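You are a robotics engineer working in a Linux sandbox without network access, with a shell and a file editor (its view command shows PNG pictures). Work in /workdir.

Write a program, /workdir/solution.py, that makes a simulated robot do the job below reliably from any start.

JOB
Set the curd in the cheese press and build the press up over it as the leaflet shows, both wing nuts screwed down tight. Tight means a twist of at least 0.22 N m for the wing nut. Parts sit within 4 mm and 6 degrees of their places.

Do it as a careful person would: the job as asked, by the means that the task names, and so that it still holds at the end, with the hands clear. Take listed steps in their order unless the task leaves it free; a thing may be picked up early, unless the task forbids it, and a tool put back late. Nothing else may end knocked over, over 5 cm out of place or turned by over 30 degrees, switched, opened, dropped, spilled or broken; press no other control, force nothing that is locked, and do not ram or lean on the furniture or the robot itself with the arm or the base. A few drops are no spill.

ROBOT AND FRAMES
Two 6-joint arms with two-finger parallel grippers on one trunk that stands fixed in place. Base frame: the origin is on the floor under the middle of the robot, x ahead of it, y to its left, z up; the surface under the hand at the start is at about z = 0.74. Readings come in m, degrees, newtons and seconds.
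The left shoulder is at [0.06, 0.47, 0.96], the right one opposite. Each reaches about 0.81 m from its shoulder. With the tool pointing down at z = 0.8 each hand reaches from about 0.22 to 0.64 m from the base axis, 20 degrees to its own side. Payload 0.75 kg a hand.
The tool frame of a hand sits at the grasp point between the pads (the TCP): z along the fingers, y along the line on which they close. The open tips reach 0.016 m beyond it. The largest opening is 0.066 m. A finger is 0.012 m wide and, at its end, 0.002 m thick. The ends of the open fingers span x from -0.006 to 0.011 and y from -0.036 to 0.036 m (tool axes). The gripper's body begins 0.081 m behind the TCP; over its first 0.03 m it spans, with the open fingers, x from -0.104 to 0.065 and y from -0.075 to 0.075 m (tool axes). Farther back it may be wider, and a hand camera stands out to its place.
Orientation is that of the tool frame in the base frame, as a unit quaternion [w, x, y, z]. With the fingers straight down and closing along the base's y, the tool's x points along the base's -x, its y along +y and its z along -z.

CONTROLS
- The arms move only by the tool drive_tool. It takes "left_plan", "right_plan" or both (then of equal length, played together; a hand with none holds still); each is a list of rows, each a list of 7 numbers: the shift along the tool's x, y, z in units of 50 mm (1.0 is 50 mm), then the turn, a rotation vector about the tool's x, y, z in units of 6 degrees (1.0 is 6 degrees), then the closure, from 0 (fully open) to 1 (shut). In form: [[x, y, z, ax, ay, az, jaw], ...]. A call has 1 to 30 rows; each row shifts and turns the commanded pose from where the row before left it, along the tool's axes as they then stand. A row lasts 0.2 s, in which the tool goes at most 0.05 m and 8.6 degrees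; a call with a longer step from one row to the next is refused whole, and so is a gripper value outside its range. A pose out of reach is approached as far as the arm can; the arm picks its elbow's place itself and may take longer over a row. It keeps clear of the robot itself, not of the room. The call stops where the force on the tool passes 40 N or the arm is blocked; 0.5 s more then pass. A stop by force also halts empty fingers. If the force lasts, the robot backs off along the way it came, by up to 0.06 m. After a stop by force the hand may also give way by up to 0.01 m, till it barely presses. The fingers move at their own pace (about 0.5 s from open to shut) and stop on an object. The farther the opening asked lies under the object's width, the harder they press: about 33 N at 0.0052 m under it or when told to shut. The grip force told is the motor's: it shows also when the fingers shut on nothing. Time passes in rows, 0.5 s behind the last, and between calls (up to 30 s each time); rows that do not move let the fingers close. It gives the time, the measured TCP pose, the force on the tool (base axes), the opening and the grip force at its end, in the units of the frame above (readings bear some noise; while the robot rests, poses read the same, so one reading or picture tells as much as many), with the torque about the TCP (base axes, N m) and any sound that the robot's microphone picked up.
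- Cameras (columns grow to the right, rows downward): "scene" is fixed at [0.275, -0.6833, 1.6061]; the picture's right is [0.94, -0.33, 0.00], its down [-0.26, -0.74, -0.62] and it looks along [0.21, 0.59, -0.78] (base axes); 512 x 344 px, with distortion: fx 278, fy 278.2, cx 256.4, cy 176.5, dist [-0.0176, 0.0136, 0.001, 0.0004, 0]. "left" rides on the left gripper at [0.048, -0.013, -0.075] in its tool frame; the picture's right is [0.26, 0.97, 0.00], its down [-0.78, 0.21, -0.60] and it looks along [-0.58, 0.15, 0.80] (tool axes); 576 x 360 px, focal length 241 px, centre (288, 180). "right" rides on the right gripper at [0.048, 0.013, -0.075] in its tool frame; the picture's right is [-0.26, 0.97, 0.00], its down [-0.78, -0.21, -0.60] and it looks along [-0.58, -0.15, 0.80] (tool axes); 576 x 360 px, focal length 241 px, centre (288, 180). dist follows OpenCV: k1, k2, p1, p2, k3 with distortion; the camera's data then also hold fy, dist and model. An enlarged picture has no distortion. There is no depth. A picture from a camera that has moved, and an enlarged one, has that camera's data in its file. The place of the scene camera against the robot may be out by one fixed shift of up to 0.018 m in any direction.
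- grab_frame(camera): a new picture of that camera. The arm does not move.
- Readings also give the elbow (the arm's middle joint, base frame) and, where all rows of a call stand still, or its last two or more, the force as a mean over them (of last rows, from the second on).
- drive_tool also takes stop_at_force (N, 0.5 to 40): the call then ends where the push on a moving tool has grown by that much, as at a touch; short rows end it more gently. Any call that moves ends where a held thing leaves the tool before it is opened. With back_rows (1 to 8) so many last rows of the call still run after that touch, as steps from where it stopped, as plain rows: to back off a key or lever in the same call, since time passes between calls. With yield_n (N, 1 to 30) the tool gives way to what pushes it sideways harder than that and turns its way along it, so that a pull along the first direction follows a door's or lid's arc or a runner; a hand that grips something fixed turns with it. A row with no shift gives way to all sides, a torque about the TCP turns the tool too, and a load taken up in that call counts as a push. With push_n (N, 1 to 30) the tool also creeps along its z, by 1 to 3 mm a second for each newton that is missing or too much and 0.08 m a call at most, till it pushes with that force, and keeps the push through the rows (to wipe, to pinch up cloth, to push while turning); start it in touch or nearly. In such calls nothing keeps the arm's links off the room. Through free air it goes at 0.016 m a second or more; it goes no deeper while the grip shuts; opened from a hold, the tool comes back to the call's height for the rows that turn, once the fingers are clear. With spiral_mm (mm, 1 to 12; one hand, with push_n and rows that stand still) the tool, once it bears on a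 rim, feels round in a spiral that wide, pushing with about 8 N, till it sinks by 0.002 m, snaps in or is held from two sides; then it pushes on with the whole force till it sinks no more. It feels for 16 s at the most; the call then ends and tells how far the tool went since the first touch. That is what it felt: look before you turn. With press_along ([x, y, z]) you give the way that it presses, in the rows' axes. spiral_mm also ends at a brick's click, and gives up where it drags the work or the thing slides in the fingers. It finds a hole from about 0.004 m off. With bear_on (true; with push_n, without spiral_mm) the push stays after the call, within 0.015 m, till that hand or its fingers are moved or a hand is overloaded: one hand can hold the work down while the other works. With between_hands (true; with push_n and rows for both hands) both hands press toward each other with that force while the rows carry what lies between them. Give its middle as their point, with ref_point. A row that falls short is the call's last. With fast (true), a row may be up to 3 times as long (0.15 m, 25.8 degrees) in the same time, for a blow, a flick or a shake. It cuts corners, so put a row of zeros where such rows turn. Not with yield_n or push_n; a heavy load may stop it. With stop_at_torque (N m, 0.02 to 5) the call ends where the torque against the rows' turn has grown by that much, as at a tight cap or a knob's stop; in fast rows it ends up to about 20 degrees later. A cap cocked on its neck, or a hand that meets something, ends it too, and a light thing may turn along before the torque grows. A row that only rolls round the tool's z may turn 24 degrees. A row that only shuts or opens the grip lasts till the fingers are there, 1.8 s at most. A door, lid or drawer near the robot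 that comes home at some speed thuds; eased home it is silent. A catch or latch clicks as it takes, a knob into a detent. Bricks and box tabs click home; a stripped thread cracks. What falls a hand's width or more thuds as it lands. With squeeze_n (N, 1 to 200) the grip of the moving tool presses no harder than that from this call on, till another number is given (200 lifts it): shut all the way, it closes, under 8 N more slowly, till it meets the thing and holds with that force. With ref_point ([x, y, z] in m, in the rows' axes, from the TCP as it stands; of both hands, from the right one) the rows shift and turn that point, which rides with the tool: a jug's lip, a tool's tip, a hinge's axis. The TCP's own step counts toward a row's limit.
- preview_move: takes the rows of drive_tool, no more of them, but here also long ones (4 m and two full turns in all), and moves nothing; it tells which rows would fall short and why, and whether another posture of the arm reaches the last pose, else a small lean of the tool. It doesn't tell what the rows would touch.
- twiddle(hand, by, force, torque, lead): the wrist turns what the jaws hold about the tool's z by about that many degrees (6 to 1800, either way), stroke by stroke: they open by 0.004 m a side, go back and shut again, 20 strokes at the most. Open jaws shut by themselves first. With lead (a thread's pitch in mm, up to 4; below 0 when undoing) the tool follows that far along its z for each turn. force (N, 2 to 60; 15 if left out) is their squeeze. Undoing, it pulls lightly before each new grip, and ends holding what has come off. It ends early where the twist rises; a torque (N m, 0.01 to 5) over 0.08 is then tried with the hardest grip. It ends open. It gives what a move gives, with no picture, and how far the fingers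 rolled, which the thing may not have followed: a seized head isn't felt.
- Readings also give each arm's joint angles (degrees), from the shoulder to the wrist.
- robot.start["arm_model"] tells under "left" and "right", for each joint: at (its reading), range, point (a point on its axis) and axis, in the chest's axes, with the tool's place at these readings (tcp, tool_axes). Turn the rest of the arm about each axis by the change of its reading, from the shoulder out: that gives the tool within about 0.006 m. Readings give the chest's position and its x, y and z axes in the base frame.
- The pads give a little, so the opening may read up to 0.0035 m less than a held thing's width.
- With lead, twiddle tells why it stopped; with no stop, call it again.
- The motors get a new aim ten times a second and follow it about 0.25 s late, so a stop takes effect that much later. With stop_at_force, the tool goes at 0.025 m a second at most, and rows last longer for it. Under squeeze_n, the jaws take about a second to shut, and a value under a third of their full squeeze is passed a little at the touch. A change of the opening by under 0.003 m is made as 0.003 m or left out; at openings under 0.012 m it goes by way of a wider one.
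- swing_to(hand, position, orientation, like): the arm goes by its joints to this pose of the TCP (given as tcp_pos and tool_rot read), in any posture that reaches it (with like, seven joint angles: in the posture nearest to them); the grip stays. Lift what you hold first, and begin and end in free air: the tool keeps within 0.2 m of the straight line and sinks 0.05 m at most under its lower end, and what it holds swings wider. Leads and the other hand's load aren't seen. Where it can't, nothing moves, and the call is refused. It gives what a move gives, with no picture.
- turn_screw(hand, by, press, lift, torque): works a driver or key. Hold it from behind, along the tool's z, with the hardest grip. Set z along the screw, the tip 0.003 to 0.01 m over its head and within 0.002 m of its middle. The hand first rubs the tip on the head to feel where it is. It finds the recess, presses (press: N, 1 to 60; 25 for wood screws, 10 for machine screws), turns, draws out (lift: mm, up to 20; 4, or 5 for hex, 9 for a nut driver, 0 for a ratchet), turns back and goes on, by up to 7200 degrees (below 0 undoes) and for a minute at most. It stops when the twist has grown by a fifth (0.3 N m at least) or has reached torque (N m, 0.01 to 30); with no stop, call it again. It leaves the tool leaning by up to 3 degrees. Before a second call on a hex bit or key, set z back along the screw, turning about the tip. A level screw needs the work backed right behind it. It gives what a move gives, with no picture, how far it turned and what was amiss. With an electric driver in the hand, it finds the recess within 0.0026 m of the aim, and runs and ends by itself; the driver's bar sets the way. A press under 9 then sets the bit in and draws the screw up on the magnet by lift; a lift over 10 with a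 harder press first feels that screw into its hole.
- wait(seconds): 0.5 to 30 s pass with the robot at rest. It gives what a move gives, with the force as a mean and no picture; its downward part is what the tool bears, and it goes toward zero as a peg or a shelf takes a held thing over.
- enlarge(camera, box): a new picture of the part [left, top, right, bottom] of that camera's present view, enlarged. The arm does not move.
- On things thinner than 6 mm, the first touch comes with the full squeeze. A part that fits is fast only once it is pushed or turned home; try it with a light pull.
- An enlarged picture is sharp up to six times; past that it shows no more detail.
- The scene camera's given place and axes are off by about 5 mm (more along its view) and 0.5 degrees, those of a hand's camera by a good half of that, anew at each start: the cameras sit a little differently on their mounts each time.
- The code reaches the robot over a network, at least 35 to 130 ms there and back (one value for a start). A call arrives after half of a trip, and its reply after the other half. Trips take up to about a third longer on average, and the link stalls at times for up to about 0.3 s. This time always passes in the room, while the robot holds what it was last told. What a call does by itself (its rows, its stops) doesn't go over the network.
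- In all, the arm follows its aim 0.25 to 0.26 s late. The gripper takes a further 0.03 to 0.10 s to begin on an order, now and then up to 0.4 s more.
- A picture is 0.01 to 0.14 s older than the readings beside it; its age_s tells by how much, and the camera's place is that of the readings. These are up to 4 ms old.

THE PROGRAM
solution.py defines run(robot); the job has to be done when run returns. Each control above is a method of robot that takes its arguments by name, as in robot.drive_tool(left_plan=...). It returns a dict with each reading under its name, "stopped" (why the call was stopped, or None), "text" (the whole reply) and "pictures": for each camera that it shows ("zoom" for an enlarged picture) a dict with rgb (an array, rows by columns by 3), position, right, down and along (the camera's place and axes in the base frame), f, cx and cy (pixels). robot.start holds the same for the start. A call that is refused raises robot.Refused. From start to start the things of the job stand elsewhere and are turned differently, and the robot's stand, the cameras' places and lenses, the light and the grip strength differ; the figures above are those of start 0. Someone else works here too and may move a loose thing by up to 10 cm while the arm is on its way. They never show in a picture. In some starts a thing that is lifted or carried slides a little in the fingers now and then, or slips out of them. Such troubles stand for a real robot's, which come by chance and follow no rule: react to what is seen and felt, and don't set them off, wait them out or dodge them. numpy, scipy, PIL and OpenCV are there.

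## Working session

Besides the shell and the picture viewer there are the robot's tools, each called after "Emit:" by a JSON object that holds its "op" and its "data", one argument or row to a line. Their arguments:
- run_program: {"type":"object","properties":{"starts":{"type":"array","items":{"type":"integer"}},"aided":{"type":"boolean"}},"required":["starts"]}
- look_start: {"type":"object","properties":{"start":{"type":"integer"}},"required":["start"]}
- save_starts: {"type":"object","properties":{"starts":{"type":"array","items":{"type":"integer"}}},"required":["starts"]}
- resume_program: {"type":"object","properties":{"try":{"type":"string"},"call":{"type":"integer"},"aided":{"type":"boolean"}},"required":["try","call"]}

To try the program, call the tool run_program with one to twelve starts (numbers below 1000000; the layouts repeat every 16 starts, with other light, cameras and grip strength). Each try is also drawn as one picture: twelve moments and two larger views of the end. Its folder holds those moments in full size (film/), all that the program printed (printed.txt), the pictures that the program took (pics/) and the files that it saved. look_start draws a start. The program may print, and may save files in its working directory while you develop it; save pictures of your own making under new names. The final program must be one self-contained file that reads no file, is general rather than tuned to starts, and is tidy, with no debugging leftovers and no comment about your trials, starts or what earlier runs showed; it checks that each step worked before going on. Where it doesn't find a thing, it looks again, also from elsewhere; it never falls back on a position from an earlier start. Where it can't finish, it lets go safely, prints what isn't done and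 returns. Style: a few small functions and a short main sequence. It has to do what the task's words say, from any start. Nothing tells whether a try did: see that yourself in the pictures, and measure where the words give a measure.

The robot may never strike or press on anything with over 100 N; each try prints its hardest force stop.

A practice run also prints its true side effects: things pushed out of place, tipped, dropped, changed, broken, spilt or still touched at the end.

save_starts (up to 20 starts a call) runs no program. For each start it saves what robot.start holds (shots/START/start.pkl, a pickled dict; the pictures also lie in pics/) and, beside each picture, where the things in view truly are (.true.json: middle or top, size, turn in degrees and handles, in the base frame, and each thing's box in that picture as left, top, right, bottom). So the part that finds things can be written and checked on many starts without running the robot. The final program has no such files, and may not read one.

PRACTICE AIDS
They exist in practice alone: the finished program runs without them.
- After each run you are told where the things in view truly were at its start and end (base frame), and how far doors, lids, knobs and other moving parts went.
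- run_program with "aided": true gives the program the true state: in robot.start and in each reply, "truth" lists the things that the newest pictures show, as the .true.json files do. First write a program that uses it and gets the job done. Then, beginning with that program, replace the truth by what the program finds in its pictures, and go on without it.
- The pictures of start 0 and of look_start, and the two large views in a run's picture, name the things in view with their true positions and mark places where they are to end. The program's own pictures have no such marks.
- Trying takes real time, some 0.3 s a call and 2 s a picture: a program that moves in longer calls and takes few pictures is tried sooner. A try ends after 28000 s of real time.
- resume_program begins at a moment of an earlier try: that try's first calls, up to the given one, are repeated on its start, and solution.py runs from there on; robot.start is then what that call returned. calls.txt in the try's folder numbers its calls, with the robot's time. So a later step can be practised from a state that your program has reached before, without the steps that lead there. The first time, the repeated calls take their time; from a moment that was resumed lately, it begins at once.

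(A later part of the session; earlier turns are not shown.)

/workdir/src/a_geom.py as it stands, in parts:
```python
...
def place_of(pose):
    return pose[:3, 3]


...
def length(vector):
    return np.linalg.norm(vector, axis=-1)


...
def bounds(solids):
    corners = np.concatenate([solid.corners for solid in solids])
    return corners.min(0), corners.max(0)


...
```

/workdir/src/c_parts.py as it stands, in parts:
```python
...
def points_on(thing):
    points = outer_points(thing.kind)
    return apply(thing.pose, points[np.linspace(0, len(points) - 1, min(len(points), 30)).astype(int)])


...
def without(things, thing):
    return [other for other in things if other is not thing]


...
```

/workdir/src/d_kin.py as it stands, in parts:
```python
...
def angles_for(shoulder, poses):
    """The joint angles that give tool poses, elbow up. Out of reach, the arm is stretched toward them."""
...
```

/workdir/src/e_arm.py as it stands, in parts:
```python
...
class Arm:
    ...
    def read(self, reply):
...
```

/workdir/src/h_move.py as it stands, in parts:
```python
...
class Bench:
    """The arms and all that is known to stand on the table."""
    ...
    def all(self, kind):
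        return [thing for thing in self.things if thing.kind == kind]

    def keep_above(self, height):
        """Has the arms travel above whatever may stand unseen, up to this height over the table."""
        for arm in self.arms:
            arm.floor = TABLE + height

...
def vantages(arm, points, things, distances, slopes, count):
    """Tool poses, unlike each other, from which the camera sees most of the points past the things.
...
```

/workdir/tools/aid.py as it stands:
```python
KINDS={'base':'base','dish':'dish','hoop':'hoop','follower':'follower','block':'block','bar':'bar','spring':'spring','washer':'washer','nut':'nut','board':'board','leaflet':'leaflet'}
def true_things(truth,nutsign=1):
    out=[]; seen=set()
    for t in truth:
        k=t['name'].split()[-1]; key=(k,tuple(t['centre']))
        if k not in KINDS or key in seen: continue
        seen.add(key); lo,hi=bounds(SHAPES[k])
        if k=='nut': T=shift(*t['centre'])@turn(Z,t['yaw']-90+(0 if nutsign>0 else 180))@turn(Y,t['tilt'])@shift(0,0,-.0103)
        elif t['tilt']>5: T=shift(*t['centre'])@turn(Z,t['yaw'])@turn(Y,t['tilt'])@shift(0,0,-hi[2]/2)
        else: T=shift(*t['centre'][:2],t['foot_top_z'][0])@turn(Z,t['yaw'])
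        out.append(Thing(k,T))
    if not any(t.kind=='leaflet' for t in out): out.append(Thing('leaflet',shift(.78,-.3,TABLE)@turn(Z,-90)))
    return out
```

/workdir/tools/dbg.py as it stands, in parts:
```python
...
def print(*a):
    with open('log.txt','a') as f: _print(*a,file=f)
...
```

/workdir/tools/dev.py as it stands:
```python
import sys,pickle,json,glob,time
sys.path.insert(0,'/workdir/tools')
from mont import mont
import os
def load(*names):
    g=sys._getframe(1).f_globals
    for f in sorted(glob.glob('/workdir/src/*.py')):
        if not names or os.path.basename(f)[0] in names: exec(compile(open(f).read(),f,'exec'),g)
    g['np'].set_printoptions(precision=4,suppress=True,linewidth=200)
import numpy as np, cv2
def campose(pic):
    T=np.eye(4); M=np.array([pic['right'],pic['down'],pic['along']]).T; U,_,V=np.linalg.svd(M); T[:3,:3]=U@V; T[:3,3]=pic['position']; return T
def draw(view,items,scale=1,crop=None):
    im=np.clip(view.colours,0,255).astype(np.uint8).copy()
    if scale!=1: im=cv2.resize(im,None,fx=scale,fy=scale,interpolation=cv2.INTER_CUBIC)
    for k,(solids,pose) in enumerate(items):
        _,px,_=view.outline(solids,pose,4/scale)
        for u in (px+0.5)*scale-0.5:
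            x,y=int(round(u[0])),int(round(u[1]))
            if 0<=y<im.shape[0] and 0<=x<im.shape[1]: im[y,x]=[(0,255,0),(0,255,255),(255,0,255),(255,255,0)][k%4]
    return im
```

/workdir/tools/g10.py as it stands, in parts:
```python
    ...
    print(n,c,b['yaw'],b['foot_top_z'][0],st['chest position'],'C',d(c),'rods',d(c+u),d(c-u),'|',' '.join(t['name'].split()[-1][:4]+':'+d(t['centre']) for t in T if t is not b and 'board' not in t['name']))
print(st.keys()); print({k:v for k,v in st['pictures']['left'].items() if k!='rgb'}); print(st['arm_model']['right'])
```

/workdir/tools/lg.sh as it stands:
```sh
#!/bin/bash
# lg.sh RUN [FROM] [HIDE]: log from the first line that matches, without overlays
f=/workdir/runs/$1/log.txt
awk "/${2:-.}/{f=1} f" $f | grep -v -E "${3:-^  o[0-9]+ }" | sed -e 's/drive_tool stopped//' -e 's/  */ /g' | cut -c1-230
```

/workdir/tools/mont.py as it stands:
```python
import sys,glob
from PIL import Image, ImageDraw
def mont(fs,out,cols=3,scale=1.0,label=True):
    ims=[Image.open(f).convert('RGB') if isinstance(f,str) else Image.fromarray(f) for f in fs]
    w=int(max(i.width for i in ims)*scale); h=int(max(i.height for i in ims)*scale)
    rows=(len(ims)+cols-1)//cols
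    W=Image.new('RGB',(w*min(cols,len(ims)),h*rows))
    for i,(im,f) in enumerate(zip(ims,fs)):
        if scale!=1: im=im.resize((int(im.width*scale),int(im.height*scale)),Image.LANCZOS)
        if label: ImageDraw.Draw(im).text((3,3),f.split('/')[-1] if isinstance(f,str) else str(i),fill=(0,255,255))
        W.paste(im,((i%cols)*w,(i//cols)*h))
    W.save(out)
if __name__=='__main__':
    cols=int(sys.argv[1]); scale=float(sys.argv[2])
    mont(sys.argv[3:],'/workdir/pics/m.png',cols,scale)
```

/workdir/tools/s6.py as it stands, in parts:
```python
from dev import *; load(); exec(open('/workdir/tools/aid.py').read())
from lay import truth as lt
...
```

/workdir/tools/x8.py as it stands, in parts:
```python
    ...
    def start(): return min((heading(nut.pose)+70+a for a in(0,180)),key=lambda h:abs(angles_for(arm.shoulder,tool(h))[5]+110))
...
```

```bash
cd /workdir; tools/lg.sh 028_start3 . XXX | tail -20; tools/lg.sh 028_start5 . '^  o[0-9]+ |sink' | head -120
```

```text
 o0 picked base ['0.53(398,45,-0)', '0.24(386,-32,0)', '0.23(730,-373,0)', '0.21(818,-356,0)', '0.17(341,44,-0)']
tall [('base', '[398. 45. 0.] tilt 0 yaw 87'), ('leaflet', '[ 729. -296. 0.] tilt 0 yaw -90')] call 6
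calibrated left 13 [404. 31. 0.] tilt 0 yaw 87 [ 0. 0.15 -0.23 0.11 -2.49 -0.06] call 36
calibrated right 13 [405. 32. 0.] tilt 0 yaw 87 [ 1.13 0.33 -0.44 -2.64 -3.22 6.07] call 66
 STOPPED call 68 stopped in row 13 (right hand): the arm was blocked; the commanded pose is now the measure
TROUBLE the right arm was stopped on its way call 68 in ['measure_leaflet', 'views_of', 'go', 'travel']
Not done from finding the parts on: the right arm was stopped on its way.
 TRUTH [0.393, 0.031] -93.0 t 197
END [72] t 197
tall [('base', '[420. 35. 0.] tilt 0 yaw 93'), ('leaflet', '[ 705. -224. 0.] tilt 0 yaw -82')] call 6
calibrated left 13 [422. 18. 0.] tilt 0 yaw 92 [ 0. 0.27 -0.15 0.38 0.79 -3.32] call 37
calibrated right 13 [425. 21. 0.] tilt 0 yaw 93 [ 0.07 0.07 -0.24 0.83 -0.69 -4.35] call 73
 examined board True [ 468. -283. -1.] tilt 0 yaw -90 moved [ 1. -0. -2.] call 120
 examined dish True [302. 247. 1.] tilt 2 yaw 0 moved [-1. -0. -1.] call 125
 examined hoop True [553. 233. -0.] tilt 0 yaw 0 moved [-0. -0. -1.] call 129
 examined follower True [506. 382. 0.] tilt 0 yaw -0 moved [ 1. 0. -1.] call 133
 examined bar True [ 250. -255. -1.] tilt 3 yaw 111 moved [-1. -1. -1.] call 138
 examined bar True [ 356. -300. -0.] tilt 0 yaw 92 moved [ 0. -0. -2.] call 142
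 examined block True [300. 410. 0.] tilt 1 yaw -0 moved [-0. -0. 0.] call 147
 examined washer True [ 493. -302. 16.] tilt 1 yaw 0 moved [ 1. 1. -0.] call 152
 examined washer True [ 494. -357. 15.] tilt 3 yaw -0 moved [ 1. 1. -1.] call 156
 examined spring True [ 339. -409. 17.] tilt 87 yaw 2 moved [-41. -1. 0.] call 160
 examined spring True [ 197. -164. 17.] tilt 93 yaw -159 moved [ 1. -3. -0.] call 164
 examined nut True [ 562. -408. 9.] tilt 90 yaw 80 moved [ 0. -0. -0.] call 168
 examined nut False [ 371. -427. 16.] tilt 89 yaw 72 moved [0. 0. 0.] call 172
 examined nut False [ 560. -424. 8.] tilt 89 yaw 130 moved [0. 0. 0.] call 177
 examined nut False [ 317. -349. 24.] tilt 90 yaw -73 moved [0. 0. 0.] call 181
 examined nut True [ 560. -409. 16.] tilt 90 yaw 70 moved [ 0. 2. -7.] call 223
SURVEY errors leaflet ?, board ?, dish 2, hoop 2, follower 3, bar 2, bar 3, block 3, washer 3, washer 3, spring 240, spring 354, nut 3, nut 2 call 223 t 579
PLAN dish [302. 247. 1.] tilt 2 yaw 0 left lean 0 [ 4. 68. 24.] final call 223
 STOPPED call 234 stopped in row 1 (left hand): the held thing left the tool; the commanded pose is now the 
TROUBLE the dish slipped out of the fingers call 234 in ['travel', 'drive', 'send', 'lost']
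 examined base True [424. 21. 0.] tilt 0 yaw 93 moved [-1. -0. 0.] call 239
 examined dish True [308. 252. -1.] tilt 2 yaw -0 moved [ 0. 1. -2.] call 247
SURVEY errors leaflet ?, board ?, hoop 2, follower 2, bar 3, bar 3, block 2, washer 3, washer 4, spring 239, spring 353, nut 3, nut 2, dish 8 call 247 t 633
PLAN dish [308. 252. -1.] tilt 2 yaw -0 left lean 0 [ 4. 68. 24.] final call 247
 mouth [ 0.11 0. -0. ] q [ -56. 55. 59. 1. 67. -134.]
 sighted dish foot 26.5 [-0.3 -0.7 26.4] tilt 0.1 o48
 TRUTH [0.424, 0.018] -88.0 dish[0, 0, 26]/0 t 682
PLAN hoop [553. 233. -0.] tilt 0 yaw 0 left lean 0 [ 4. 47. 72.] final call 276
 mouth [-0.61 0.74 0.18] q [-46. 61. 36. -1. 82. -19.]
TROUBLE the hoop did not go in call 398 in ['run', 'persist', 'fit_part', 'seat']
 examined hoop True [285. 196. -0.] tilt 0 yaw -0 moved [ 5. -4. -0.] call 411
 examined base True [425. 20. 0.] tilt 0 yaw 93 moved [ 0. -0. 0.] call 416
SURVEY errors leaflet ?, board 2, hoop 273, follower 3, bar 2, bar 2, block 3, washer 2, washer 3, spring 240, spring 354, nut 2, nut 1 call 416 t 915
PLAN hoop [285. 196. -0.] tilt 0 yaw -0 left lean 0 [ 4. 47. 72.] final call 416
 mouth [1.02 1.76 0.27] q [-46. 62. 36. -1. 82. -19.]
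TROUBLE the hoop did not go in call 543 in ['run', 'persist', 'fit_part', 'seat']
 examined hoop True [281. 197. -0.] tilt 0 yaw -0 moved [ 1. -3. -0.] call 557
 examined base True [425. 20. 0.] tilt 0 yaw 93 moved [-1. 0. 0.] call 561
SURVEY errors leaflet ?, board 2, hoop 275, follower 3, bar 2, bar 3, block 3, washer 3, washer 3, spring 240, spring 354, nut 3, nut 2 call 561 t 1152
PLAN hoop [281. 197. -0.] tilt 0 yaw -0 left lean 0 [ 4. 47. 72.] final call 561
 mouth [0.2 2.38 0.28] q [-46. 59. 41. 0. 79. -19.]
 sighted hoop foot 32.4 [ 2.1 -3.2 32.1] tilt 0.4 o138
 TRUTH [0.424, 0.018] -88.0 dish[-1, 1, 26]/0 hoop[0, 1, 30]/0 t 1206
PLAN follower [506. 382. 0.] tilt 0 yaw -0 left lean 10 [ 2. 0. 32.] final call 589
 mouth [-1.29 -1.77 -0.01] q [-50. 55. 43. -2. 73. 7.]
 sighted follower foot 77.9 [-0.3 -1.9 77.9] tilt 0.1 o151
 TRUTH [0.424, 0.018] -88.0 dish[-1, 1, 26]/0 hoop[0, 1, 30]/0 follower[0, 1, 78]/0 t 1263
PLAN block [300. 410. 0.] tilt 1 yaw -0 left lean 10 [ 5. 0. 41.] final call 626
 mouth [-0.11 -0.26 0.27] q [ -47. 60. 32. -10. 85. -109.]
 sighted block foot 92.7 [-0.3 -1.5 92.4] tilt 0.9 o163
 TRUTH [0.424, 0.018] -88.0 hoop[0, 1, 30]/0 follower[1, 2, 78]/0 block[0, 2, 92]/0 t 1316
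PLAN bar [ 250. -255. -1.] tilt 3 yaw 111 right lean 20 [32. 0. 19.] final call 660
 mouth [-0.28 0.05 -0.06] q [ 46. 53. 27. 14. 86. 135.]
 sighted bar foot 137.9 [ 0.1 0.6 137.4] tilt 0.3 o199
 TRUTH [0.424, 0.018] -88.0 follower[1, 2, 78]/0 block[1, 2, 92]/0 bar[1, -1, 137]/0 t 1461
PLAN spring [ 197. -164. 17.] tilt 93 yaw -159 right lean 50 [ 9. 0. 31.] final call 749
TROUBLE the spring is not where it was call 753 in ['persist', 'fit_part', 'take', 'lost']
 examined base True [425. 20. 0.] tilt 0 yaw 93 moved [ 0. -0. 0.] call 759
 examined spring True [239. 5. 0.] tilt 1 yaw 0 moved [-22. 6. -7.] call 768
SURVEY errors leaflet ?, board ?, bar 2, washer 2, washer 3, spring 240, nut 2, nut 1, spring 2 call 768 t 1510
PLAN spring [239. 5. 0.] tilt 1 yaw 0 left lean 0 [ 4. 0. 37.] final call 768
 mouth [-0.19 0.66 0.1 ] q [-45. 49. 29. -0. 106. -2.]
 sighted spring foot 154.2 [ 94.9 -0.3 154.2] tilt 0.2 o231
 TRUTH [0.424, 0.018] -88.0 block[0, 2, 92]/0 bar[1, -1, 136]/0 spring[-95, -1, 155]/0 t 1621
TROUBLE no hand can take a spring to its place call 837 in ['run', 'persist', 'fit_part', 'plan_step']
 examined base True [425. 21. -0.] tilt 0 yaw 93 moved [ 1. 1. -0.] call 842
SURVEY errors leaflet ?, board ?, bar 3, washer 2, washer 2, spring 241, nut 2, nut 2 call 842 t 1642
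TROUBLE no hand can take a spring to its place call 842 in ['run', 'persist', 'fit_part', 'plan_step']
 examined base True [425. 21. 0.] tilt 0 yaw 93 moved [-0. -1. 0.] call 847
SURVEY errors leaflet ?, board ?, bar 2, washer 2, washer 2, spring 241, nut 2, nut 1 call 847 t 1661
TROUBLE no hand can take a spring to its place call 847 in ['run', 'persist', 'fit_part', 'plan_step']
 examined base True [426. 21. 0.] tilt 0 yaw 93 moved [ 0. -0. 0.] call 852
SURVEY errors leaflet ?, board ?, bar 2, washer 2, washer 2, spring 241, nut 2, nut 1 call 852 t 1682
TROUBLE no hand can take a spring to its place call 852 in ['run', 'persist', 'fit_part', 'plan_step']
 examined base True [425. 20. 0.] tilt 0 yaw 93 moved [-0. -0. 0.] call 857
SURVEY errors leaflet ?, board ?, bar 2, washer 2, washer 2, spring 240, nut 2, nut 1 call 857 t 1706
TROUBLE no hand can take a spring to its place call 857 in ['run', 'persist', 'fit_part', 'plan_step']
 examined base True [425. 20. 0.] tilt 0 yaw 93 moved [ 0. -0. 0.] call 862
SURVEY errors leaflet ?, board ?, bar 2, washer 2, washer 2, spring 240, nut 2, nut 1 call 862 t 1728
TROUBLE no hand can take a spring to its place call 862 in ['run', 'persist', 'fit_part', 'plan_step']
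 examined base True [425. 21. 0.] tilt 0 yaw 93 moved [-0. 1. 0.] call 867
SURVEY errors leaflet ?, board ?, bar 2, washer 2, washer 2, spring 241, nut 2, nut 1 call 867 t 1748
TROUBLE no hand can take a spring to its place call 867 in ['run', 'persist', 'fit_part', 'plan_step']
 examined base True [426. 21. 0.] tilt 0 yaw 93 moved [ 0. -0. 0.] call 872
SURVEY errors leaflet ?, board ?, bar 2, washer 2, washer 2, spring 241, nut 2, nut 1 call 872 t 1769
TROUBLE no hand can take a spring to its place call 872 in ['run', 'persist', 'fit_part', 'plan_step']
Not done from fitting a spring on: no hand can take a spring to its place.
 TRUTH [0.424, 0.018] -88.0 block[0, 2, 92]/0 bar[1, -1, 136]/0 spring[-95, -1, 155]/0 t 1782
END [875] t 1782
```

```bash
cd /workdir; tools/lg.sh 028_start1 . '^  o[0-9]+ |sink|SURVEY|examined base|TRUTH' | head -130
```

```text
tall [('base', '[387. -60. 0.] tilt 0 yaw 94'), ('leaflet', '[ 729. -264. 0.] tilt 0 yaw -84')] call 6
calibrated left 13 [383. -73. 0.] tilt 0 yaw 94 [-0. -0.02 -0.31 -1.69 1.6 4.3 ] call 38
calibrated right 13 [389. -68. 0.] tilt 0 yaw 94 [-0.78 -0.23 0.3 2.81 0.14 0.91] call 70
 examined board True [ 419. -343. 0.] tilt 0 yaw -84 moved [ 0. -0. -0.] call 116
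 examined dish True [268. 182. 1.] tilt 0 yaw 0 moved [ 1. -0. -1.] call 121
 examined hoop True [584. 69. 2.] tilt 0 yaw 0 moved [ 1. -0. 0.] call 126
 examined follower True [370. 335. 2.] tilt 1 yaw -0 moved [ 1. -0. 0.] call 131
 examined bar True [ 282. -360. 0.] tilt 0 yaw 91 moved [-0. 0. -0.] call 136
 examined bar True [ 222. -276. 1.] tilt 0 yaw 87 moved [1. 0. 0.] call 140
 examined block True [228. 357. -1.] tilt 1 yaw -0 moved [-1. 0. -0.] call 145
 examined washer True [ 446. -360. 16.] tilt 1 yaw -0 moved [-6. 55. -1.] call 150
 examined washer True [ 453. -415. 16.] tilt 1 yaw 0 moved [ 6. -55. -0.] call 154
 examined spring False [ 197. -387. 17.] tilt 90 yaw -3 moved [0. 0. 0.] call 158
 examined spring True [539. -59. -0.] tilt 0 yaw 0 moved [ 16. -36. -1.] call 162
 examined spring False [ 350. -194. 34.] tilt 91 yaw -0 moved [0. 0. 0.] call 167
 examined spring False [218. 126. 32.] tilt 66 yaw -23 moved [0. 0. 0.] call 172
 examined nut True [ 428. -499. 9.] tilt 90 yaw 106 moved [-0. -1. -1.] call 177
 examined nut True [ 377. -288. 17.] tilt 90 yaw -0 moved [ 0. 1. -0.] call 181
 examined spring True [ 259. -255. 15.] tilt 89 yaw -1 moved [-1. -5. -1.] call 223
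PLAN dish [268. 182. 1.] tilt 0 yaw 0 left lean 10 [ 5. 68. 23.] final call 223
 mouth [ 0.46 0.04 -0.01] q [ -63. 68. 33. -2. 77. -142.]
 sighted dish foot 26.2 [-0.7 -1.5 25.7] tilt 0.4 o44
PLAN hoop [584. 69. 2.] tilt 0 yaw 0 left lean 20 [ 1. 47. 73.] final call 263
 mouth [-0.05 0.03 0.05] q [-64. 65. 30. 20. 82. -86.]
 sighted hoop foot 30.5 [-0.3 -2.5 30.1] tilt 0.4 o56
PLAN follower [370. 335. 2.] tilt 1 yaw -0 left lean 20 [ 0. 0. 33.] final call 300
TROUBLE the follower is not where it was call 304 in ['persist', 'fit_part', 'take', 'lost']
 examined follower True [309. 260. 2.] tilt 0 yaw -0 moved [-0. 1. 2.] call 319
PLAN follower [309. 260. 2.] tilt 0 yaw -0 left lean 20 [ 0. 0. 33.] final call 319
 mouth [-2.1 1.37 -0.03] q [-59. 59. 37. 2. 64. -4.]
 sighted follower foot 79.8 [-0.9 -3. 79. ] tilt 1.0 o73
PLAN block [228. 357. -1.] tilt 1 yaw -0 left lean 20 [ 1. 0. 43.] final call 357
 mouth [-0.89 -0.51 0.14] q [-59. 62. 28. 1. 71. -4.]
 sighted block foot 92.9 [-2.6 -3.6 92.8] tilt 0.4 o84
PLAN bar [ 222. -276. 1.] tilt 0 yaw 87 right lean 10 [ 4. -2. 20.] via [ 0.54 -0.44 0.74] call 397
 examined bar True [ 541. -440. 0.] tilt 0 yaw 61 moved [ 1. -0. 0.] call 420
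PLAN bar [ 282. -360. 0.] tilt 0 yaw 91 right lean 0 [ 4. 0. 20.] final call 420
 mouth [0.01 0.34 0.13] q [ 51. 49. 31. -0. 101. -43.]
 sighted bar foot 138.1 [ 0.5 -0.3 137.8] tilt 0.9 o121
PLAN spring [539. -59. -0.] tilt 0 yaw 0 right lean 20 [ 0. 0. 38.] final call 495
 mouth [-0.25 -1.85 -0.04] q [56. 49. 30. 3. 81. -8.]
TROUBLE the right arm cannot go straight there call 518 in ['persist', 'fit_part', 'seat', 'glide']
 examined spring True [260. -2. -0.] tilt 3 yaw 60 moved [-0. -2. -0.] call 535
PLAN spring [260. -2. -0.] tilt 3 yaw 60 left lean 10 [ 2. 0. 38.] final call 540
 mouth [0.32 0.09 0.02] q [-54. 46. 34. 0. 90. 1.]
 sighted spring foot 155.5 [ 96.3 -0.5 155.4] tilt 1.0 o154
PLAN spring [ 259. -255. 15.] tilt 89 yaw -1 right lean 50 [-5. 0. 37.] final call 593
TROUBLE the spring is not where it was call 597 in ['persist', 'fit_part', 'take', 'lost']
 examined spring False [ 394. -295. 25.] tilt 89 yaw -168 moved [0. 0. 0.] call 610
 examined spring False [ 377. -299. 23.] tilt 61 yaw -167 moved [0. 0. 0.] call 614
 examined spring True [ 410. -296. 17.] tilt 90 yaw -1 moved [ 51. -48. 2.] call 622
PLAN spring [ 410. -296. 17.] tilt 90 yaw -1 right lean 80 [10. 0. 26.] final call 622
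TROUBLE the spring is not where it was call 625 in ['persist', 'fit_part', 'take', 'lost']
 examined spring False [ 464. -404. 15.] tilt 65 yaw -84 moved [0. 0. 0.] call 638
 examined spring False [ 376. -351. 9.] tilt 91 yaw -82 moved [0. 0. 0.] call 642
 examined spring False [ 371. -292. 25.] tilt 90 yaw -12 moved [0. 0. 0.] call 646
 examined spring False [ 418. -497. 23.] tilt 63 yaw 86 moved [0. 0. 0.] call 650
 examined spring True [521. -22. -1.] tilt 0 yaw 0 moved [-2. -0. -1.] call 697
PLAN spring [521. -22. -1.] tilt 0 yaw 0 right lean 30 [-1. 0. 38.] final call 697
 mouth [-0.76 0.16 0.01] q [ 41. 11. 90. 6. 49. -11.]
 sighted spring foot 153.7 [-95.9 0.4 153.6] tilt 0.5 o200
PLAN bar [ 541. -440. 0.] tilt 0 yaw 61 right lean 0 [ 4. 0. 20.] final call 754
 mouth [ 0.05 -0.54 -0.13] q [ 51. 48. 32. -0. 99. -43.]
 sighted bar foot 196.0 [ -0.2 0.8 195.2] tilt 0.6 o225
PLAN washer [ 446. -360. 16.] tilt 1 yaw -0 right lean 20 [ 8. 0. 12.] final call 822
 mouth [-0.12 -0.33 0.07] q [ 52. 50. 35. 15. 79. 137.]
 sighted washer foot 213.4 [ 94.5 0.3 213.3] tilt 0.6 o237
PLAN washer [ 453. -415. 16.] tilt 1 yaw 0 right lean 0 [ 4. 0. 14.] final call 857
 mouth [-0.37 0.93 -0.01] q [ 43. 32. 61. -1. 87. -51.]
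 sighted washer foot 214.0 [-95.4 0.5 213.8] tilt 0.6 o250
PLAN nut [ 377. -288. 17.] tilt 90 yaw -0 right lean 40 [11. 0. 22.] final call 902
TROUBLE the nut is not where it was call 905 in ['persist', 'fit_part', 'take', 'lost']
 examined nut True [ 426. -499. 15.] tilt 91 yaw 68 moved [-2. -4. -2.] call 919
PLAN nut [ 428. -499. 9.] tilt 90 yaw 106 right lean 80 [12. 0. 14.] final call 919
TROUBLE the nut is not where it was call 922 in ['persist', 'fit_part', 'take', 'lost']
 examined nut True [ 373. -289. 16.] tilt 90 yaw 10 moved [-1. -1. -1.] call 935
PLAN nut [ 373. -289. 16.] tilt 90 yaw 10 right lean 50 [-7. 0. 26.] final call 935
 mouth [ 0.05 -1.63 -0.24] q [ 49. 31. 72. 39. 38. -54.]
 sighted nut foot 225.3 [ 95.7 0.6 225.1] tilt 0.9 o271
PLAN nut [ 426. -499. 15.] tilt 91 yaw 68 right lean 80 [12. 0. 14.] final call 968
TROUBLE the nut was missed by the fingers call 983 in ['persist', 'fit_part', 'take', 'lost']
 examined nut True [ 439. -495. 9.] tilt 90 yaw -144 moved [-0. -0. 0.] call 996
PLAN nut [ 439. -495. 9.] tilt 90 yaw -144 right lean 90 [18. -4. 6.] via [ 0.52 -0.47 0.75] call 996
 examined nut True [ 518. -470. 9.] tilt 89 yaw -3 moved [-2. 0. 1.] call 1016
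PLAN nut [ 518. -470. 9.] tilt 89 yaw -3 right lean 90 [18. -4. 6.] via [ 0.52 -0.47 0.75] call 1016
 examined nut True [ 517. -470. 9.] tilt 89 yaw -2 moved [-3. -0. 1.] call 1037
PLAN nut [ 517. -470. 9.] tilt 89 yaw -2 right lean 90 [17. -6. 6.] via [ 0.52 -0.47 0.75] call 1037
 examined nut True [ 522. -470. 9.] tilt 88 yaw -179 moved [ 2. -0. 0.] call 1056
PLAN nut [ 522. -470. 9.] tilt 88 yaw -179 right lean 90 [18. -4. 6.] via [ 0.52 -0.47 0.75] call 1056
 examined nut True [ 522. -469. 9.] tilt 90 yaw -0 moved [2. 1. 0.] call 1076
PLAN nut [ 522. -469. 9.] tilt 90 yaw -0 right lean 90 [18. -4. 6.] via [ 0.52 -0.47 0.75] call 1076
 examined nut True [ 519. -470. 9.] tilt 90 yaw -3 moved [-1. 0. 1.] call 1096
TROUBLE the nut does not come to lie so that it can be taken to its place call 1096 in ['run', 'persist', 'fit_part']
PLAN nut [ 519. -470. 9.] tilt 90 yaw -3 right lean 90 [17. -6. 6.] via [ 0.52 -0.47 0.75] call 1102
 examined nut True [ 519. -470. 9.] tilt 90 yaw -1 moved [-1. -1. 0.] call 1128
PLAN nut [ 519. -470. 9.] tilt 90 yaw -1 right lean 90 [17. -6. 6.] via [ 0.52 -0.47 0.75] call 1128
 examined nut True [ 518. -469. 9.] tilt 89 yaw -3 moved [-2. 0. 0.] call 1151
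PLAN nut [ 518. -469. 9.] tilt 89 yaw -3 right lean 90 [18. -4. 6.] via [ 0.52 -0.47 0.75] call 1151
 examined nut True [ 518. -470. 9.] tilt 87 yaw 165 moved [-2. -0. 1.] call 1175
PLAN nut [ 518. -470. 9.] tilt 87 yaw 165 right lean 40 [-6. 0. 29.] final call 1175
TROUBLE the nut was missed by the fingers call 1188 in ['persist', 'fit_part', 'take', 'lost']
 examined nut True [ 515. -467. 8.] tilt 90 yaw -37 moved [ 1. -0. -0.] call 1201
PLAN nut [ 515. -467. 8.] tilt 90 yaw -37 right lean 90 [18. -4. 6.] via [ 0.52 -0.47 0.75] call 1201
 examined nut True [ 518. -470. 9.] tilt 90 yaw -179 moved [-2. 0. 1.] call 1221
PLAN nut [ 518. -470. 9.] tilt 90 yaw -179 right lean 90 [18. -4. 6.] via [ 0.52 -0.47 0.75] call 1221
 examined nut True [ 520. -470. 9.] tilt 88 yaw -6 moved [0. 0. 0.] call 1242
PLAN nut [ 520. -470. 9.] tilt 88 yaw -6 right lean 90 [18. -4. 6.] via [ 0.52 -0.47 0.75] call 1242
 examined nut True [ 517. -470. 9.] tilt 90 yaw -3 moved [-3. -0. 0.] call 1263
PLAN nut [ 517. -470. 9.] tilt 90 yaw -3 right lean 90 [17. -6. 6.] via [ 0.52 -0.47 0.75] call 1263
 examined nut True [ 523. -471. 9.] tilt 91 yaw -8 moved [ 3. -1. 0.] call 1286
PLAN nut [ 523. -471. 9.] tilt 91 yaw -8 right lean 90 [18. -4. 6.] via [ 0.52 -0.47 0.75] call 1286
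 examined nut True [ 518. -470. 9.] tilt 89 yaw 177 moved [-2. 0. 0.] call 1307
TROUBLE the nut does not come to lie so that it can be taken to its place call 1307 in ['run', 'persist', 'fit_part']
PLAN nut [ 518. -470. 9.] tilt 89 yaw 177 right lean 90 [18. -4. 6.] via [ 0.52 -0.47 0.75] call 1312
 examined nut True [ 519. -470. 8.] tilt 88 yaw 174 moved [-1. -0. -0.] call 1336
PLAN nut [ 519. -470. 8.] tilt 88 yaw 174 right lean 90 [18. -4. 6.] via [ 0.52 -0.47 0.75] call 1336
 examined nut True [ 518. -470. 9.] tilt 90 yaw -1 moved [-2. -0. 0.] call 1358
PLAN nut [ 518. -470. 9.] tilt 90 yaw -1 right lean 90 [18. -4. 6.] via [ 0.52 -0.47 0.75] call 1358
 examined nut True [ 519. -470. 9.] tilt 90 yaw -2 moved [-1. -1. 1.] call 1378
PLAN nut [ 519. -470. 9.] tilt 90 yaw -2 right lean 90 [17. -6. 6.] via [ 0.52 -0.47 0.75] call 1378
 examined nut True [ 519. -469. 8.] tilt 90 yaw 179 moved [-1. 1. 0.] call 1401
PLAN nut [ 519. -469. 8.] tilt 90 yaw 179 right lean 90 [18. -4. 6.] via [ 0.52 -0.47 0.75] call 1401
 examined nut True [ 517. -470. 9.] tilt 88 yaw -6 moved [-3. -0. 0.] call 1422
TROUBLE the nut does not come to lie so that it can be taken to its place call 1422 in ['run', 'persist', 'fit_part']
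PLAN nut [ 517. -470. 9.] tilt 88 yaw -6 right lean 90 [18. -4. 6.] via [ 0.52 -0.47 0.75] call 1427
 examined nut True [ 519. -471. 8.] tilt 88 yaw 173 moved [-1. -1. 0.] call 1447
PLAN nut [ 519. -471. 8.] tilt 88 yaw 173 right lean 90 [18. -4. 6.] via [ 0.52 -0.47 0.75] call 1447
 examined nut True [ 520. -469. 8.] tilt 88 yaw 174 moved [-0. 1. 0.] call 1468
PLAN nut [ 520. -469. 8.] tilt 88 yaw 174 right lean 90 [18. -4. 6.] via [ 0.52 -0.47 0.75] call 1468
 examined nut True [ 518. -470. 9.] tilt 89 yaw 176 moved [-2. -0. 0.] call 1489
```

```bash
cd /workdir; tools/lg.sh 028_start6 . '^  o[0-9]+ |sink|examined base|TRUTH' | head -50
```

```text
tall [('base', '[436. -22. 0.] tilt 0 yaw 94'), ('leaflet', '[ 737. -256. 0.] tilt 0 yaw -86')] call 14
calibrated left 13 [414. -20. 0.] tilt 0 yaw 92 [ 0. -0.11 0.17 -1.16 1.26 1.99] call 46
calibrated right 13 [421. -15. 0.] tilt 0 yaw 93 [ 2.1 0.32 -0.2 -4.84 -0.89 2.33] call 78
 examined board True [ 467. -282. -1.] tilt 1 yaw -90 moved [ 1. 2. -1.] call 127
 examined dish True [298. 244. -1.] tilt 0 yaw 0 moved [-0. 0. -2.] call 132
 examined hoop True [518. 229. 1.] tilt 0 yaw 0 moved [-1. -1. 0.] call 136
 examined follower True [547. 376. 1.] tilt 0 yaw -0 moved [ 1. -0. 1.] call 141
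 examined bar True [ 332. -317. 1.] tilt 1 yaw 101 moved [1. 0. 1.] call 147
 examined bar True [254. -59. -1.] tilt 0 yaw 113 moved [-0. 2. -0.] call 151
 examined block True [278. 509. -1.] tilt 1 yaw 0 moved [-0. -1. -1.] call 156
 examined washer True [ 492. -359. 15.] tilt 1 yaw 0 moved [ 0. -55. -2.] call 161
 examined washer True [ 492. -303. 15.] tilt 1 yaw -0 moved [ 0. 55. -1.] call 165
 examined spring True [550. 90. -0.] tilt 2 yaw 0 moved [-0. -0. 0.] call 171
 examined spring False [ 505. -349. 15.] tilt 66 yaw -96 moved [0. 0. 0.] call 176
 examined spring False [ 333. -429. 17.] tilt 89 yaw 15 moved [0. 0. 0.] call 180
 examined spring True [195. 34. 16.] tilt 95 yaw -157 moved [-38. -18. -9.] call 185
 examined spring False [ 557. -272. 7.] tilt 63 yaw 118 moved [0. 0. 0.] call 190
 examined nut True [ 540. -255. 8.] tilt 92 yaw -153 moved [-0. -0. -0.] call 194
 examined nut False [198. 56. 16.] tilt 89 yaw -43 moved [0. 0. 0.] call 199
 examined nut False [ 371. -441. 8.] tilt 89 yaw 82 moved [0. 0. 0.] call 204
 examined nut False [ 658. -481. 16.] tilt 90 yaw -82 moved [0. 0. 0.] call 208
 examined nut True [ 541. -420. 9.] tilt 91 yaw 24 moved [ 61. -69. -8.] call 212
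 examined spring False [ 280. -168. 24.] tilt 91 yaw -157 moved [0. 0. 0.] call 254
 examined spring False [ 291. -214. 24.] tilt 91 yaw -169 moved [0. 0. 0.] call 258
TROUBLE a spring is not to be found call 258 in ['run', 'take_stock', 'persist', 'survey']
SURVEY errors leaflet ?, board ?, dish 2, hoop 2, follower 3, bar 4, bar 1, block 4, washer 3, washer 3, spring 1, nut 2, nut 4 call 258 t 692
 examined spring True [231. 49. 13.] tilt 68 yaw -156 moved [-0. -2. -2.] call 305
SURVEY errors leaflet ?, board ?, dish 2, hoop 2, follower 3, bar 4, bar 2, block 5, washer 3, washer 2, spring 0, nut 2, nut 3, spring 338 call 305 t 774
SURVEY errors leaflet ?, board ?, dish 2, hoop 2, follower 3, bar 4, bar 2, block 5, washer 3, washer 2, spring 0, nut 2, nut 3, spring 338 call 305 t 774
PLAN dish [298. 244. -1.] tilt 0 yaw 0 left lean 0 [ 4. 68. 24.] final call 305
 mouth [-0.54 -0.03 0.01] q [ -59. 63. 44. 3. 76. -136.]
 sighted dish foot 27.1 [ 0.5 -0.9 26.6] tilt 0.4 o57
PLAN hoop [518. 229. 1.] tilt 0 yaw 0 left lean 0 [ 4. 47. 72.] final call 336
 mouth [-0.75 0.73 0.08] q [ -56. 58. 43. -4. 72. -147.]
 sighted hoop foot 30.9 [ 1. -1.7 30.4] tilt 0.6 o69
PLAN follower [547. 376. 1.] tilt 0 yaw -0 left lean 10 [ 2. 0. 32.] final call 380
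 mouth [-0.09 1.64 0.14] q [-52. 63. 29. -0. 79. 4.]
 sighted follower foot 78.5 [ 0.4 -3. 77.7] tilt 1.0 o83
PLAN block [278. 509. -1.] tilt 1 yaw 0 left lean 10 [ 2. 0. 43.] final call 421
 mouth [-0.46 0.13 0.09] q [-51. 75. 7. 1. 99. 4.]
TROUBLE the left arm cannot go straight there call 438 in ['fit_part', 'seat', 'settle', 'glide']
 examined block True [290. 53. -1.] tilt 0 yaw -30 moved [10. -7. -1.] call 452
SURVEY errors leaflet 13, board 3, bar 4, bar 1, block 457, washer 3, washer 3, spring 1, nut 2, nut 4, spring 338 call 457 t 1033
PLAN block [290. 53. -1.] tilt 0 yaw -30 right lean 10 [ 2. 0. 43.] final call 457
 mouth [-4.13 -0.61 0.1 ] q [51. 56. 38. 0. 76. 4.]
 sighted block foot 93.3 [ 1.9 -0.2 92.7] tilt 1.7 o105
PLAN bar [254. -59. -1.] tilt 0 yaw 113 right lean 20 [ 0. 0. 21.] final call 490
 mouth [-0.2 -1.04 -0.02] q [ 47. 51. 30. 14. 86. -46.]
 sighted bar foot 137.1 [ -1.2 -0.4 137. ] tilt 0.3 o125
PLAN spring [550. 90. -0.] tilt 2 yaw 0 left lean 20 [ 0. 0. 38.] final call 539
```

```bash
cd /workdir; sed -n 64,73p runs/028_start3/calls.txt | cut -c1-300; ls runs/028_start3 runs/028_start3/film | head -40; tools/lg.sh 028_start5 'PLAN hoop' 'XXX' | head -24
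```

```text
64 180.9 s drive_tool
65 182.3 s drive_tool
66 182.3 s enlarge
67 191.5 s drive_tool
68 194.7 s drive_tool
69 196.2 s drive_tool
70 202.8 s drive_tool
71 203.6 s drive_tool
72 203.6 s grab_frame
runs/028_start3:
calls.txt
film
film.png
log.txt
pics
printed.txt
solution.py

runs/028_start3/film:
00_0s.png
01_9s.png
02_35s.png
03_49s.png
04_63s.png
05_79s.png
06_101s.png
07_123s.png
08_147s.png
09_171s.png
10_203s.png
11_204s.png
PLAN hoop [553. 233. -0.] tilt 0 yaw 0 left lean 0 [ 4. 47. 72.] final call 276
 o49 hoop match 0.83 step [-0.62 0.43 0.35 0.07 -0.04 0.01] call 279
 o50 hoop match 0.77 step [-0.01 -0.11 0.8 -0.08 -0.01 0. ] call 281
 o51 hoop match 0.72 step [-0.65 1.22 -2.98 0.87 -0.29 -0.24] call 287
 o52 dish match 0.80 step [-0.61 0.74 0.18 0. -0. 0. ] call 289
 o53 hoop match 0.67 step [ 0.88 -0.15 -0.14 -0.08 -0.65 0.05] call 291
 mouth [-0.61 0.74 0.18] q [-46. 61. 36. -1. 82. -19.]
 o54 hoop match 0.67 step [-0.52 -0.05 0.27 -0.05 0.29 -0.04] call 294
 sink 35.4 [ 0.89 -1.08 -0.4 0.05 0.03] F [ 7. -6.8 8. ] m 0.67 o54 call 294
 o55 hoop match 0.68 step [-0.3 -0.04 0.1 -0.08 0.13 -0.04] call 297
 sink 35.2 [ 0.26 -1.02 -0.28 0.01 -0.11] F [ 4. -5. 8.6] m 0.68 o55 call 297
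 o56 hoop match 0.70 step [-0.15 0.12 -0.12 0.1 0.11 -0.01] call 302
 sink 34.9 [ 0.54 -0.23 -0.27 -0.21 -0.12] F [ 1.5 -0.3 2.7] m 0.70 o56 call 302
 o57 hoop match 0.70 step [-0.17 0.07 -0.01 0.04 0.09 -0.02] call 306
 sink 35.4 [ 1.2 -0.33 -0.41 -0.31 -0.03] F [ 1.3 -0.5 3.4] m 0.70 o57 call 306
 o58 hoop match 0.69 step [-0.05 0.04 -0.05 0.03 0.02 -0.01] call 309
 sink 35.0 [-1.6 -0.43 -0.21 -0.1 0.07] F [ 1.7 -2.2 4.1] m 0.69 o58 call 309
 o59 hoop match 0.70 step [-0.14 0.06 -0.05 0.05 0.09 -0.01] call 312
 sink 35.4 [ 0.72 -0.79 -0.58 -0.25 0.43] F [-3.7 2.9 2.6] m 0.70 o59 call 312
 o60 hoop match 0.69 step [-0.06 0.15 -0.1 0.14 0.1 0.01] call 315
 sink 34.9 [-0.08 0.43 -0.3 -0.07 -0.18] F [ 8.1 -9.2 6.4] m 0.69 o60 call 315
 o61 hoop match 0.68 step [ 0.12 -0.18 0.16 -0.13 -0.11 0.01] call 318
 sink 36.1 [-0.09 -1.25 -0.8 -0.68 -0.17] F [ 4.8 -3.7 2.8] m 0.68 o61 call 318
 o62 hoop match 0.54 step [-0.19 0. 0.22 0.14 0.34 0.05] call 323
```

View /workdir/runs/028_start3/film.png

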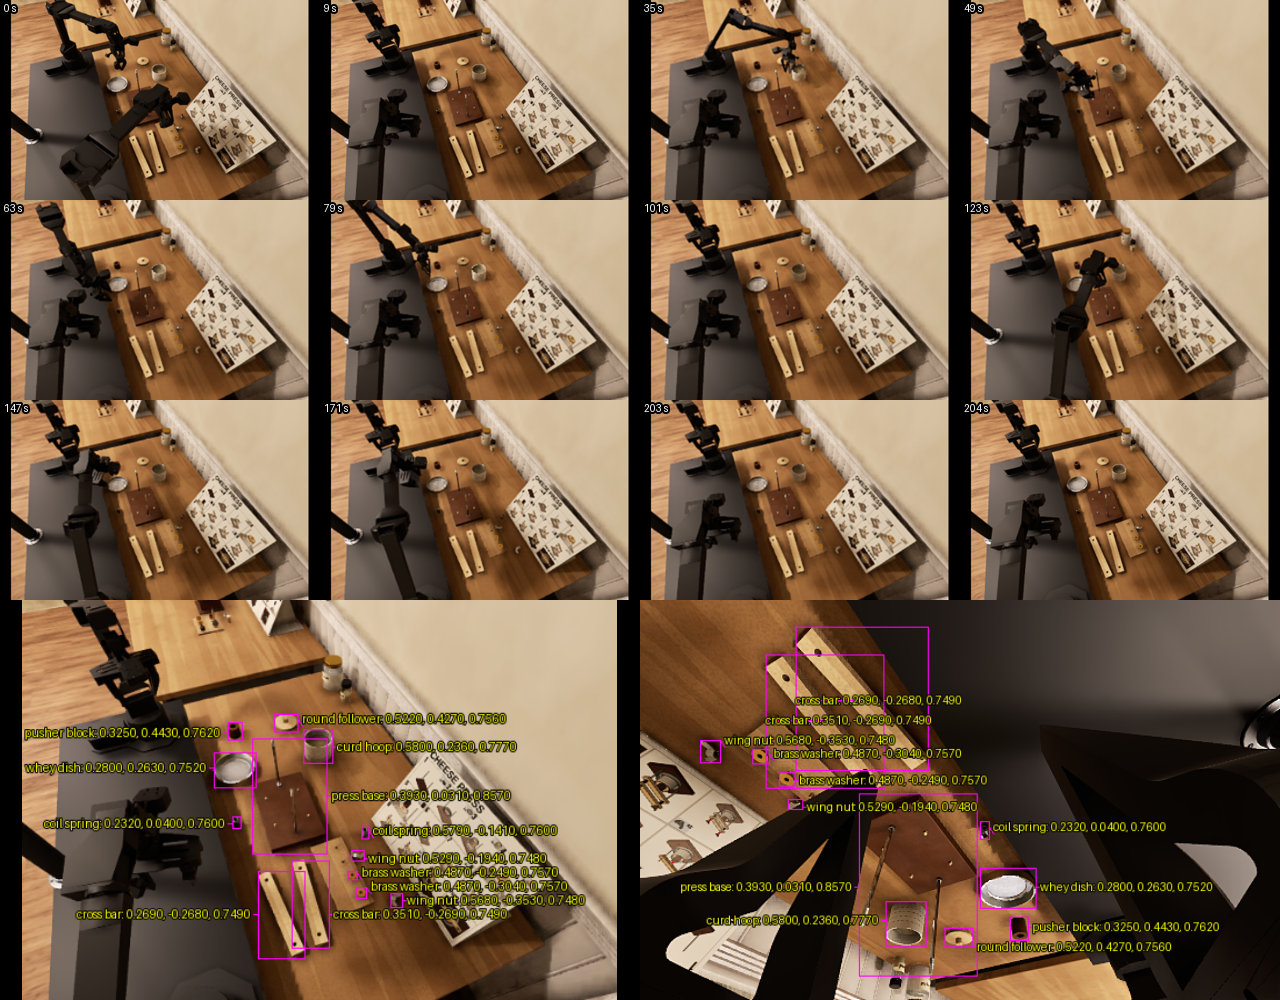

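```bash
cd /workdir/tools; cat > s7.py <<'E'
from dev import *; load(); exec(open('/workdir/tools/aid.py').read())
from lay import truth as lt
np.set_printoptions(precision=2)
class R: pass
r=R(); r.start=pickle.load(open(f'/workdir/shots/3/start.pkl','rb')); b=Bench(r); b.things=[t for t in true_things(lt(3)) if t.kind in('base','leaflet')]
L=b.all('leaflet')[0]; arm=b.arms[1]; b.keep_above(.08)
print(r.start['right_joint angles'],arm.readings,[j['range'] for j in r.start['arm_model']['right']['joints']] if 'joints' in r.start['arm_model']['right'] else r.start['arm_model']['right'])
near=.16+.5*length(np.subtract(*bounds(L.solids)))
for k in range(2):
  for t in vantages(arm,points_on(L),without(b.things,L),(near,near+.25),(35,85),6): print(angles_for(arm.shoulder,t),place_of(t))
E
OMP_NUM_THREADS=1 python3 s7.py | cut -c1-600; cd ..; python3 tools/mont.py 3 1 runs/028_start5/o00{49,50,51,52,53,57}_*.jpg
```

```text
[32.6, 12.4, 0.0, 86.8, 0.1, 82.1, 32.4] [32.63 23.68 75.58  0.04 82.07 32.4 ] {'at': [32.63, 12.44, 0.0, 86.81, 0.05, 82.07, 32.4], 'range': [[-175.0, 175.0], [-104.0, 70.0], [0.0, 0.0], [2.0, 178.0], [-175.0, 175.0], [-105.0, 126.0], [-175.0, 175.0]], 'point': [[0.06, -0.47, -0.0481], [0.06, -0.47, 0.0], [0.06, -0.47, 0.0], [0.1634, -0.4038, 0.2801], [0.3297, -0.2973, 0.2479], [0.4128, -0.2441, 0.2319], [0.4107, -0.2454, 0.1271]], 'axis': [[0.0, 0.0, 1.0], [-0.5392, 0.8422, 0.0], [0.0, 0.0, 0.0], [-0.5392, 0.8422, 0.0], [0.8312, 0.5322, -0.1609], [-0.5391, 0.8422, 0.0009], [-0.02, -0.0118, -
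[ 18.3   30.32  41.93  -6.07  92.73 -17.92] [ 0.53 -0.34  1.12]
[-21.14  49.74  26.94  50.43  83.26 144.7 ] [ 0.65 -0.54  1.11]
[  54.18   38.1    64.88  -67.85   69.54 -144.9 ] [ 0.51 -0.14  1.05]
[-26.    17.38  96.57  76.64  52.22 117.32] [ 0.54 -0.53  1.05]
[ 48.83  39.35  41.87 -41.08  75.66 153.29] [ 0.53 -0.13  1.11]
[ -10.76   -5.51   99.36   19.67   49.85 -105.35] [ 0.45 -0.49  1.09]
[ 24.26  15.34  72.28 -11.67  70.39  -0.06] [ 0.49 -0.32  1.09]
[-27.31  53.25  37.75  61.93  80.7  141.21] [ 0.65 -0.58  1.04]
[  52.98   40.43   57.07  -65.26   74.01 -138.06] [ 0.52 -0.14  1.07]
[ -14.82   44.49   30.64   30.36   81.02 -157.15] [ 0.64 -0.52  1.1 ]
[ 51.24  35.83  46.75 -42.54  74.8  153.72] [ 0.5  -0.13  1.11]
[-14.23   0.48 124.55  98.86  47.83  11.04] [ 0.46 -0.42  1.04]
```

View /workdir/pics/m.png

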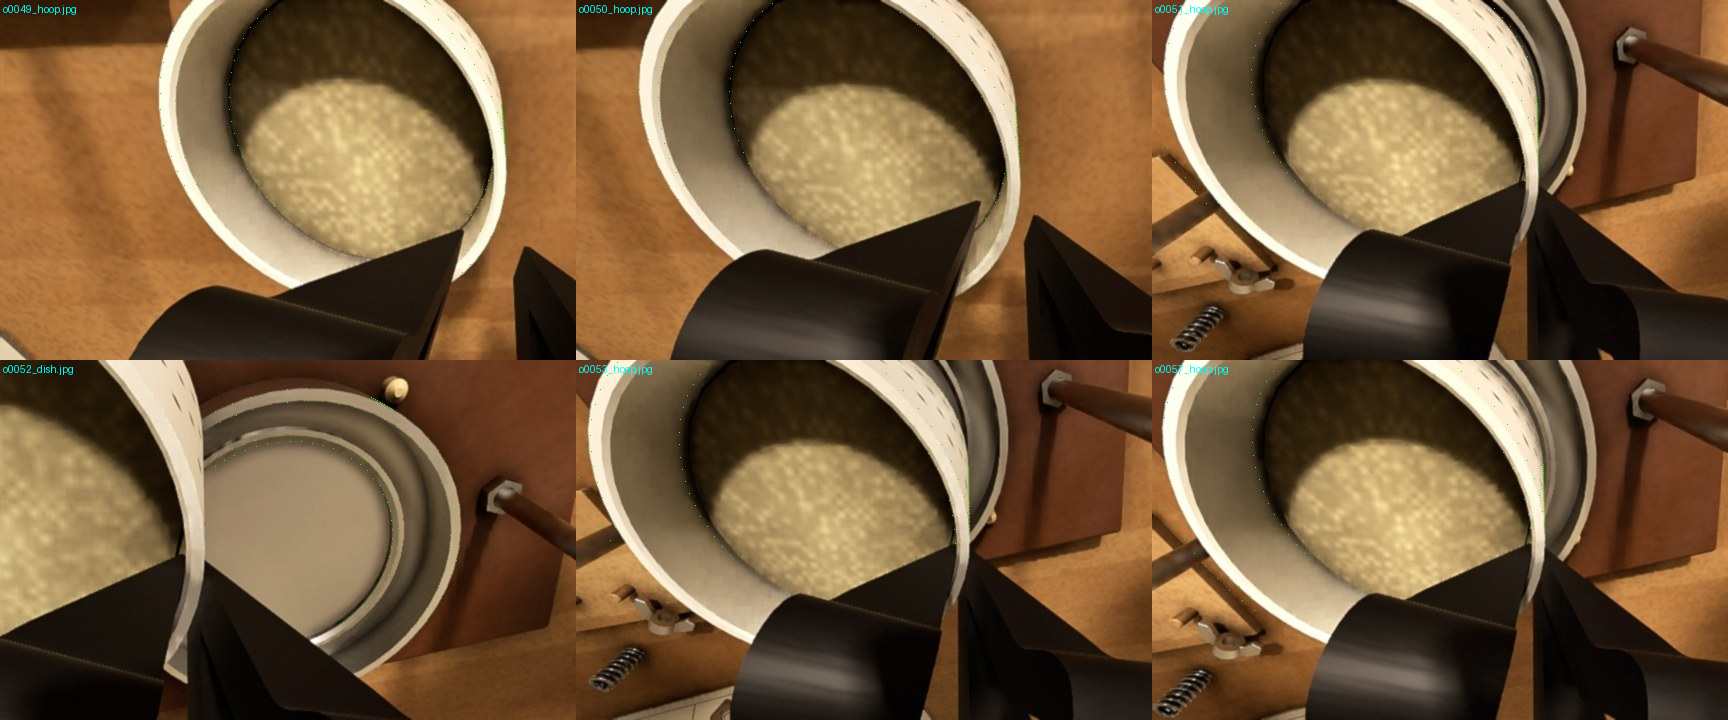

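```bash
cd /workdir; ls runs/028_start5/*.pkl | tr '\n' ' '; ls runs/028_start5/pics | sed -n 150,156p; ls runs/028_start5/pics | wc -l; sed -n 286,294p runs/028_start5/calls.txt; cat runs/028_start5/pics/$(ls runs/028_start5/pics | grep json | sed -n 80p)
```

```text
runs/028_start5/ck0223_step0.pkl runs/028_start5/ck0263_mouth0.pkl runs/028_start5/ck0276_step1.pkl runs/028_start5/ck0291_mouth1.pkl runs/028_start5/ck0432_mouth1.pkl runs/028_start5/ck0576_mouth1.pkl runs/028_start5/ck0589_step2.pkl runs/028_start5/ck0606_mouth2.pkl runs/028_start5/ck0626_step3.pkl runs/028_start5/ck0642_mouth3.pkl runs/028_start5/ck0660_step4.pkl runs/028_start5/ck0676_mouth4.pkl runs/028_start5/ck0749_step5.pkl runs/028_start5/ck0787_mouth5.pkl runs/028_start5/ck0837_step6.pkl 200_zoom.png
202_zoom.json
202_zoom.png
204_zoom.json
204_zoom.png
207_zoom.json
207_zoom.png
654
286 707.3 s drive_tool
287 707.4 s enlarge
288 711.4 s drive_tool
289 711.5 s enlarge
290 715.7 s drive_tool
291 715.8 s enlarge
292 717.2 s drive_tool
293 718.8 s drive_tool
294 718.9 s enlarge
{"position": [0.5693, -0.6697, 0.9409], "right": [-0.4313, -0.5713, -0.6983], "down": [-0.8537, 0.008, 0.5208], "along": [-0.2919, 0.8208, -0.4911], "f": 895.7, "cx": 301.0, "cy": 423.1, "age_s": 0.032}
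```

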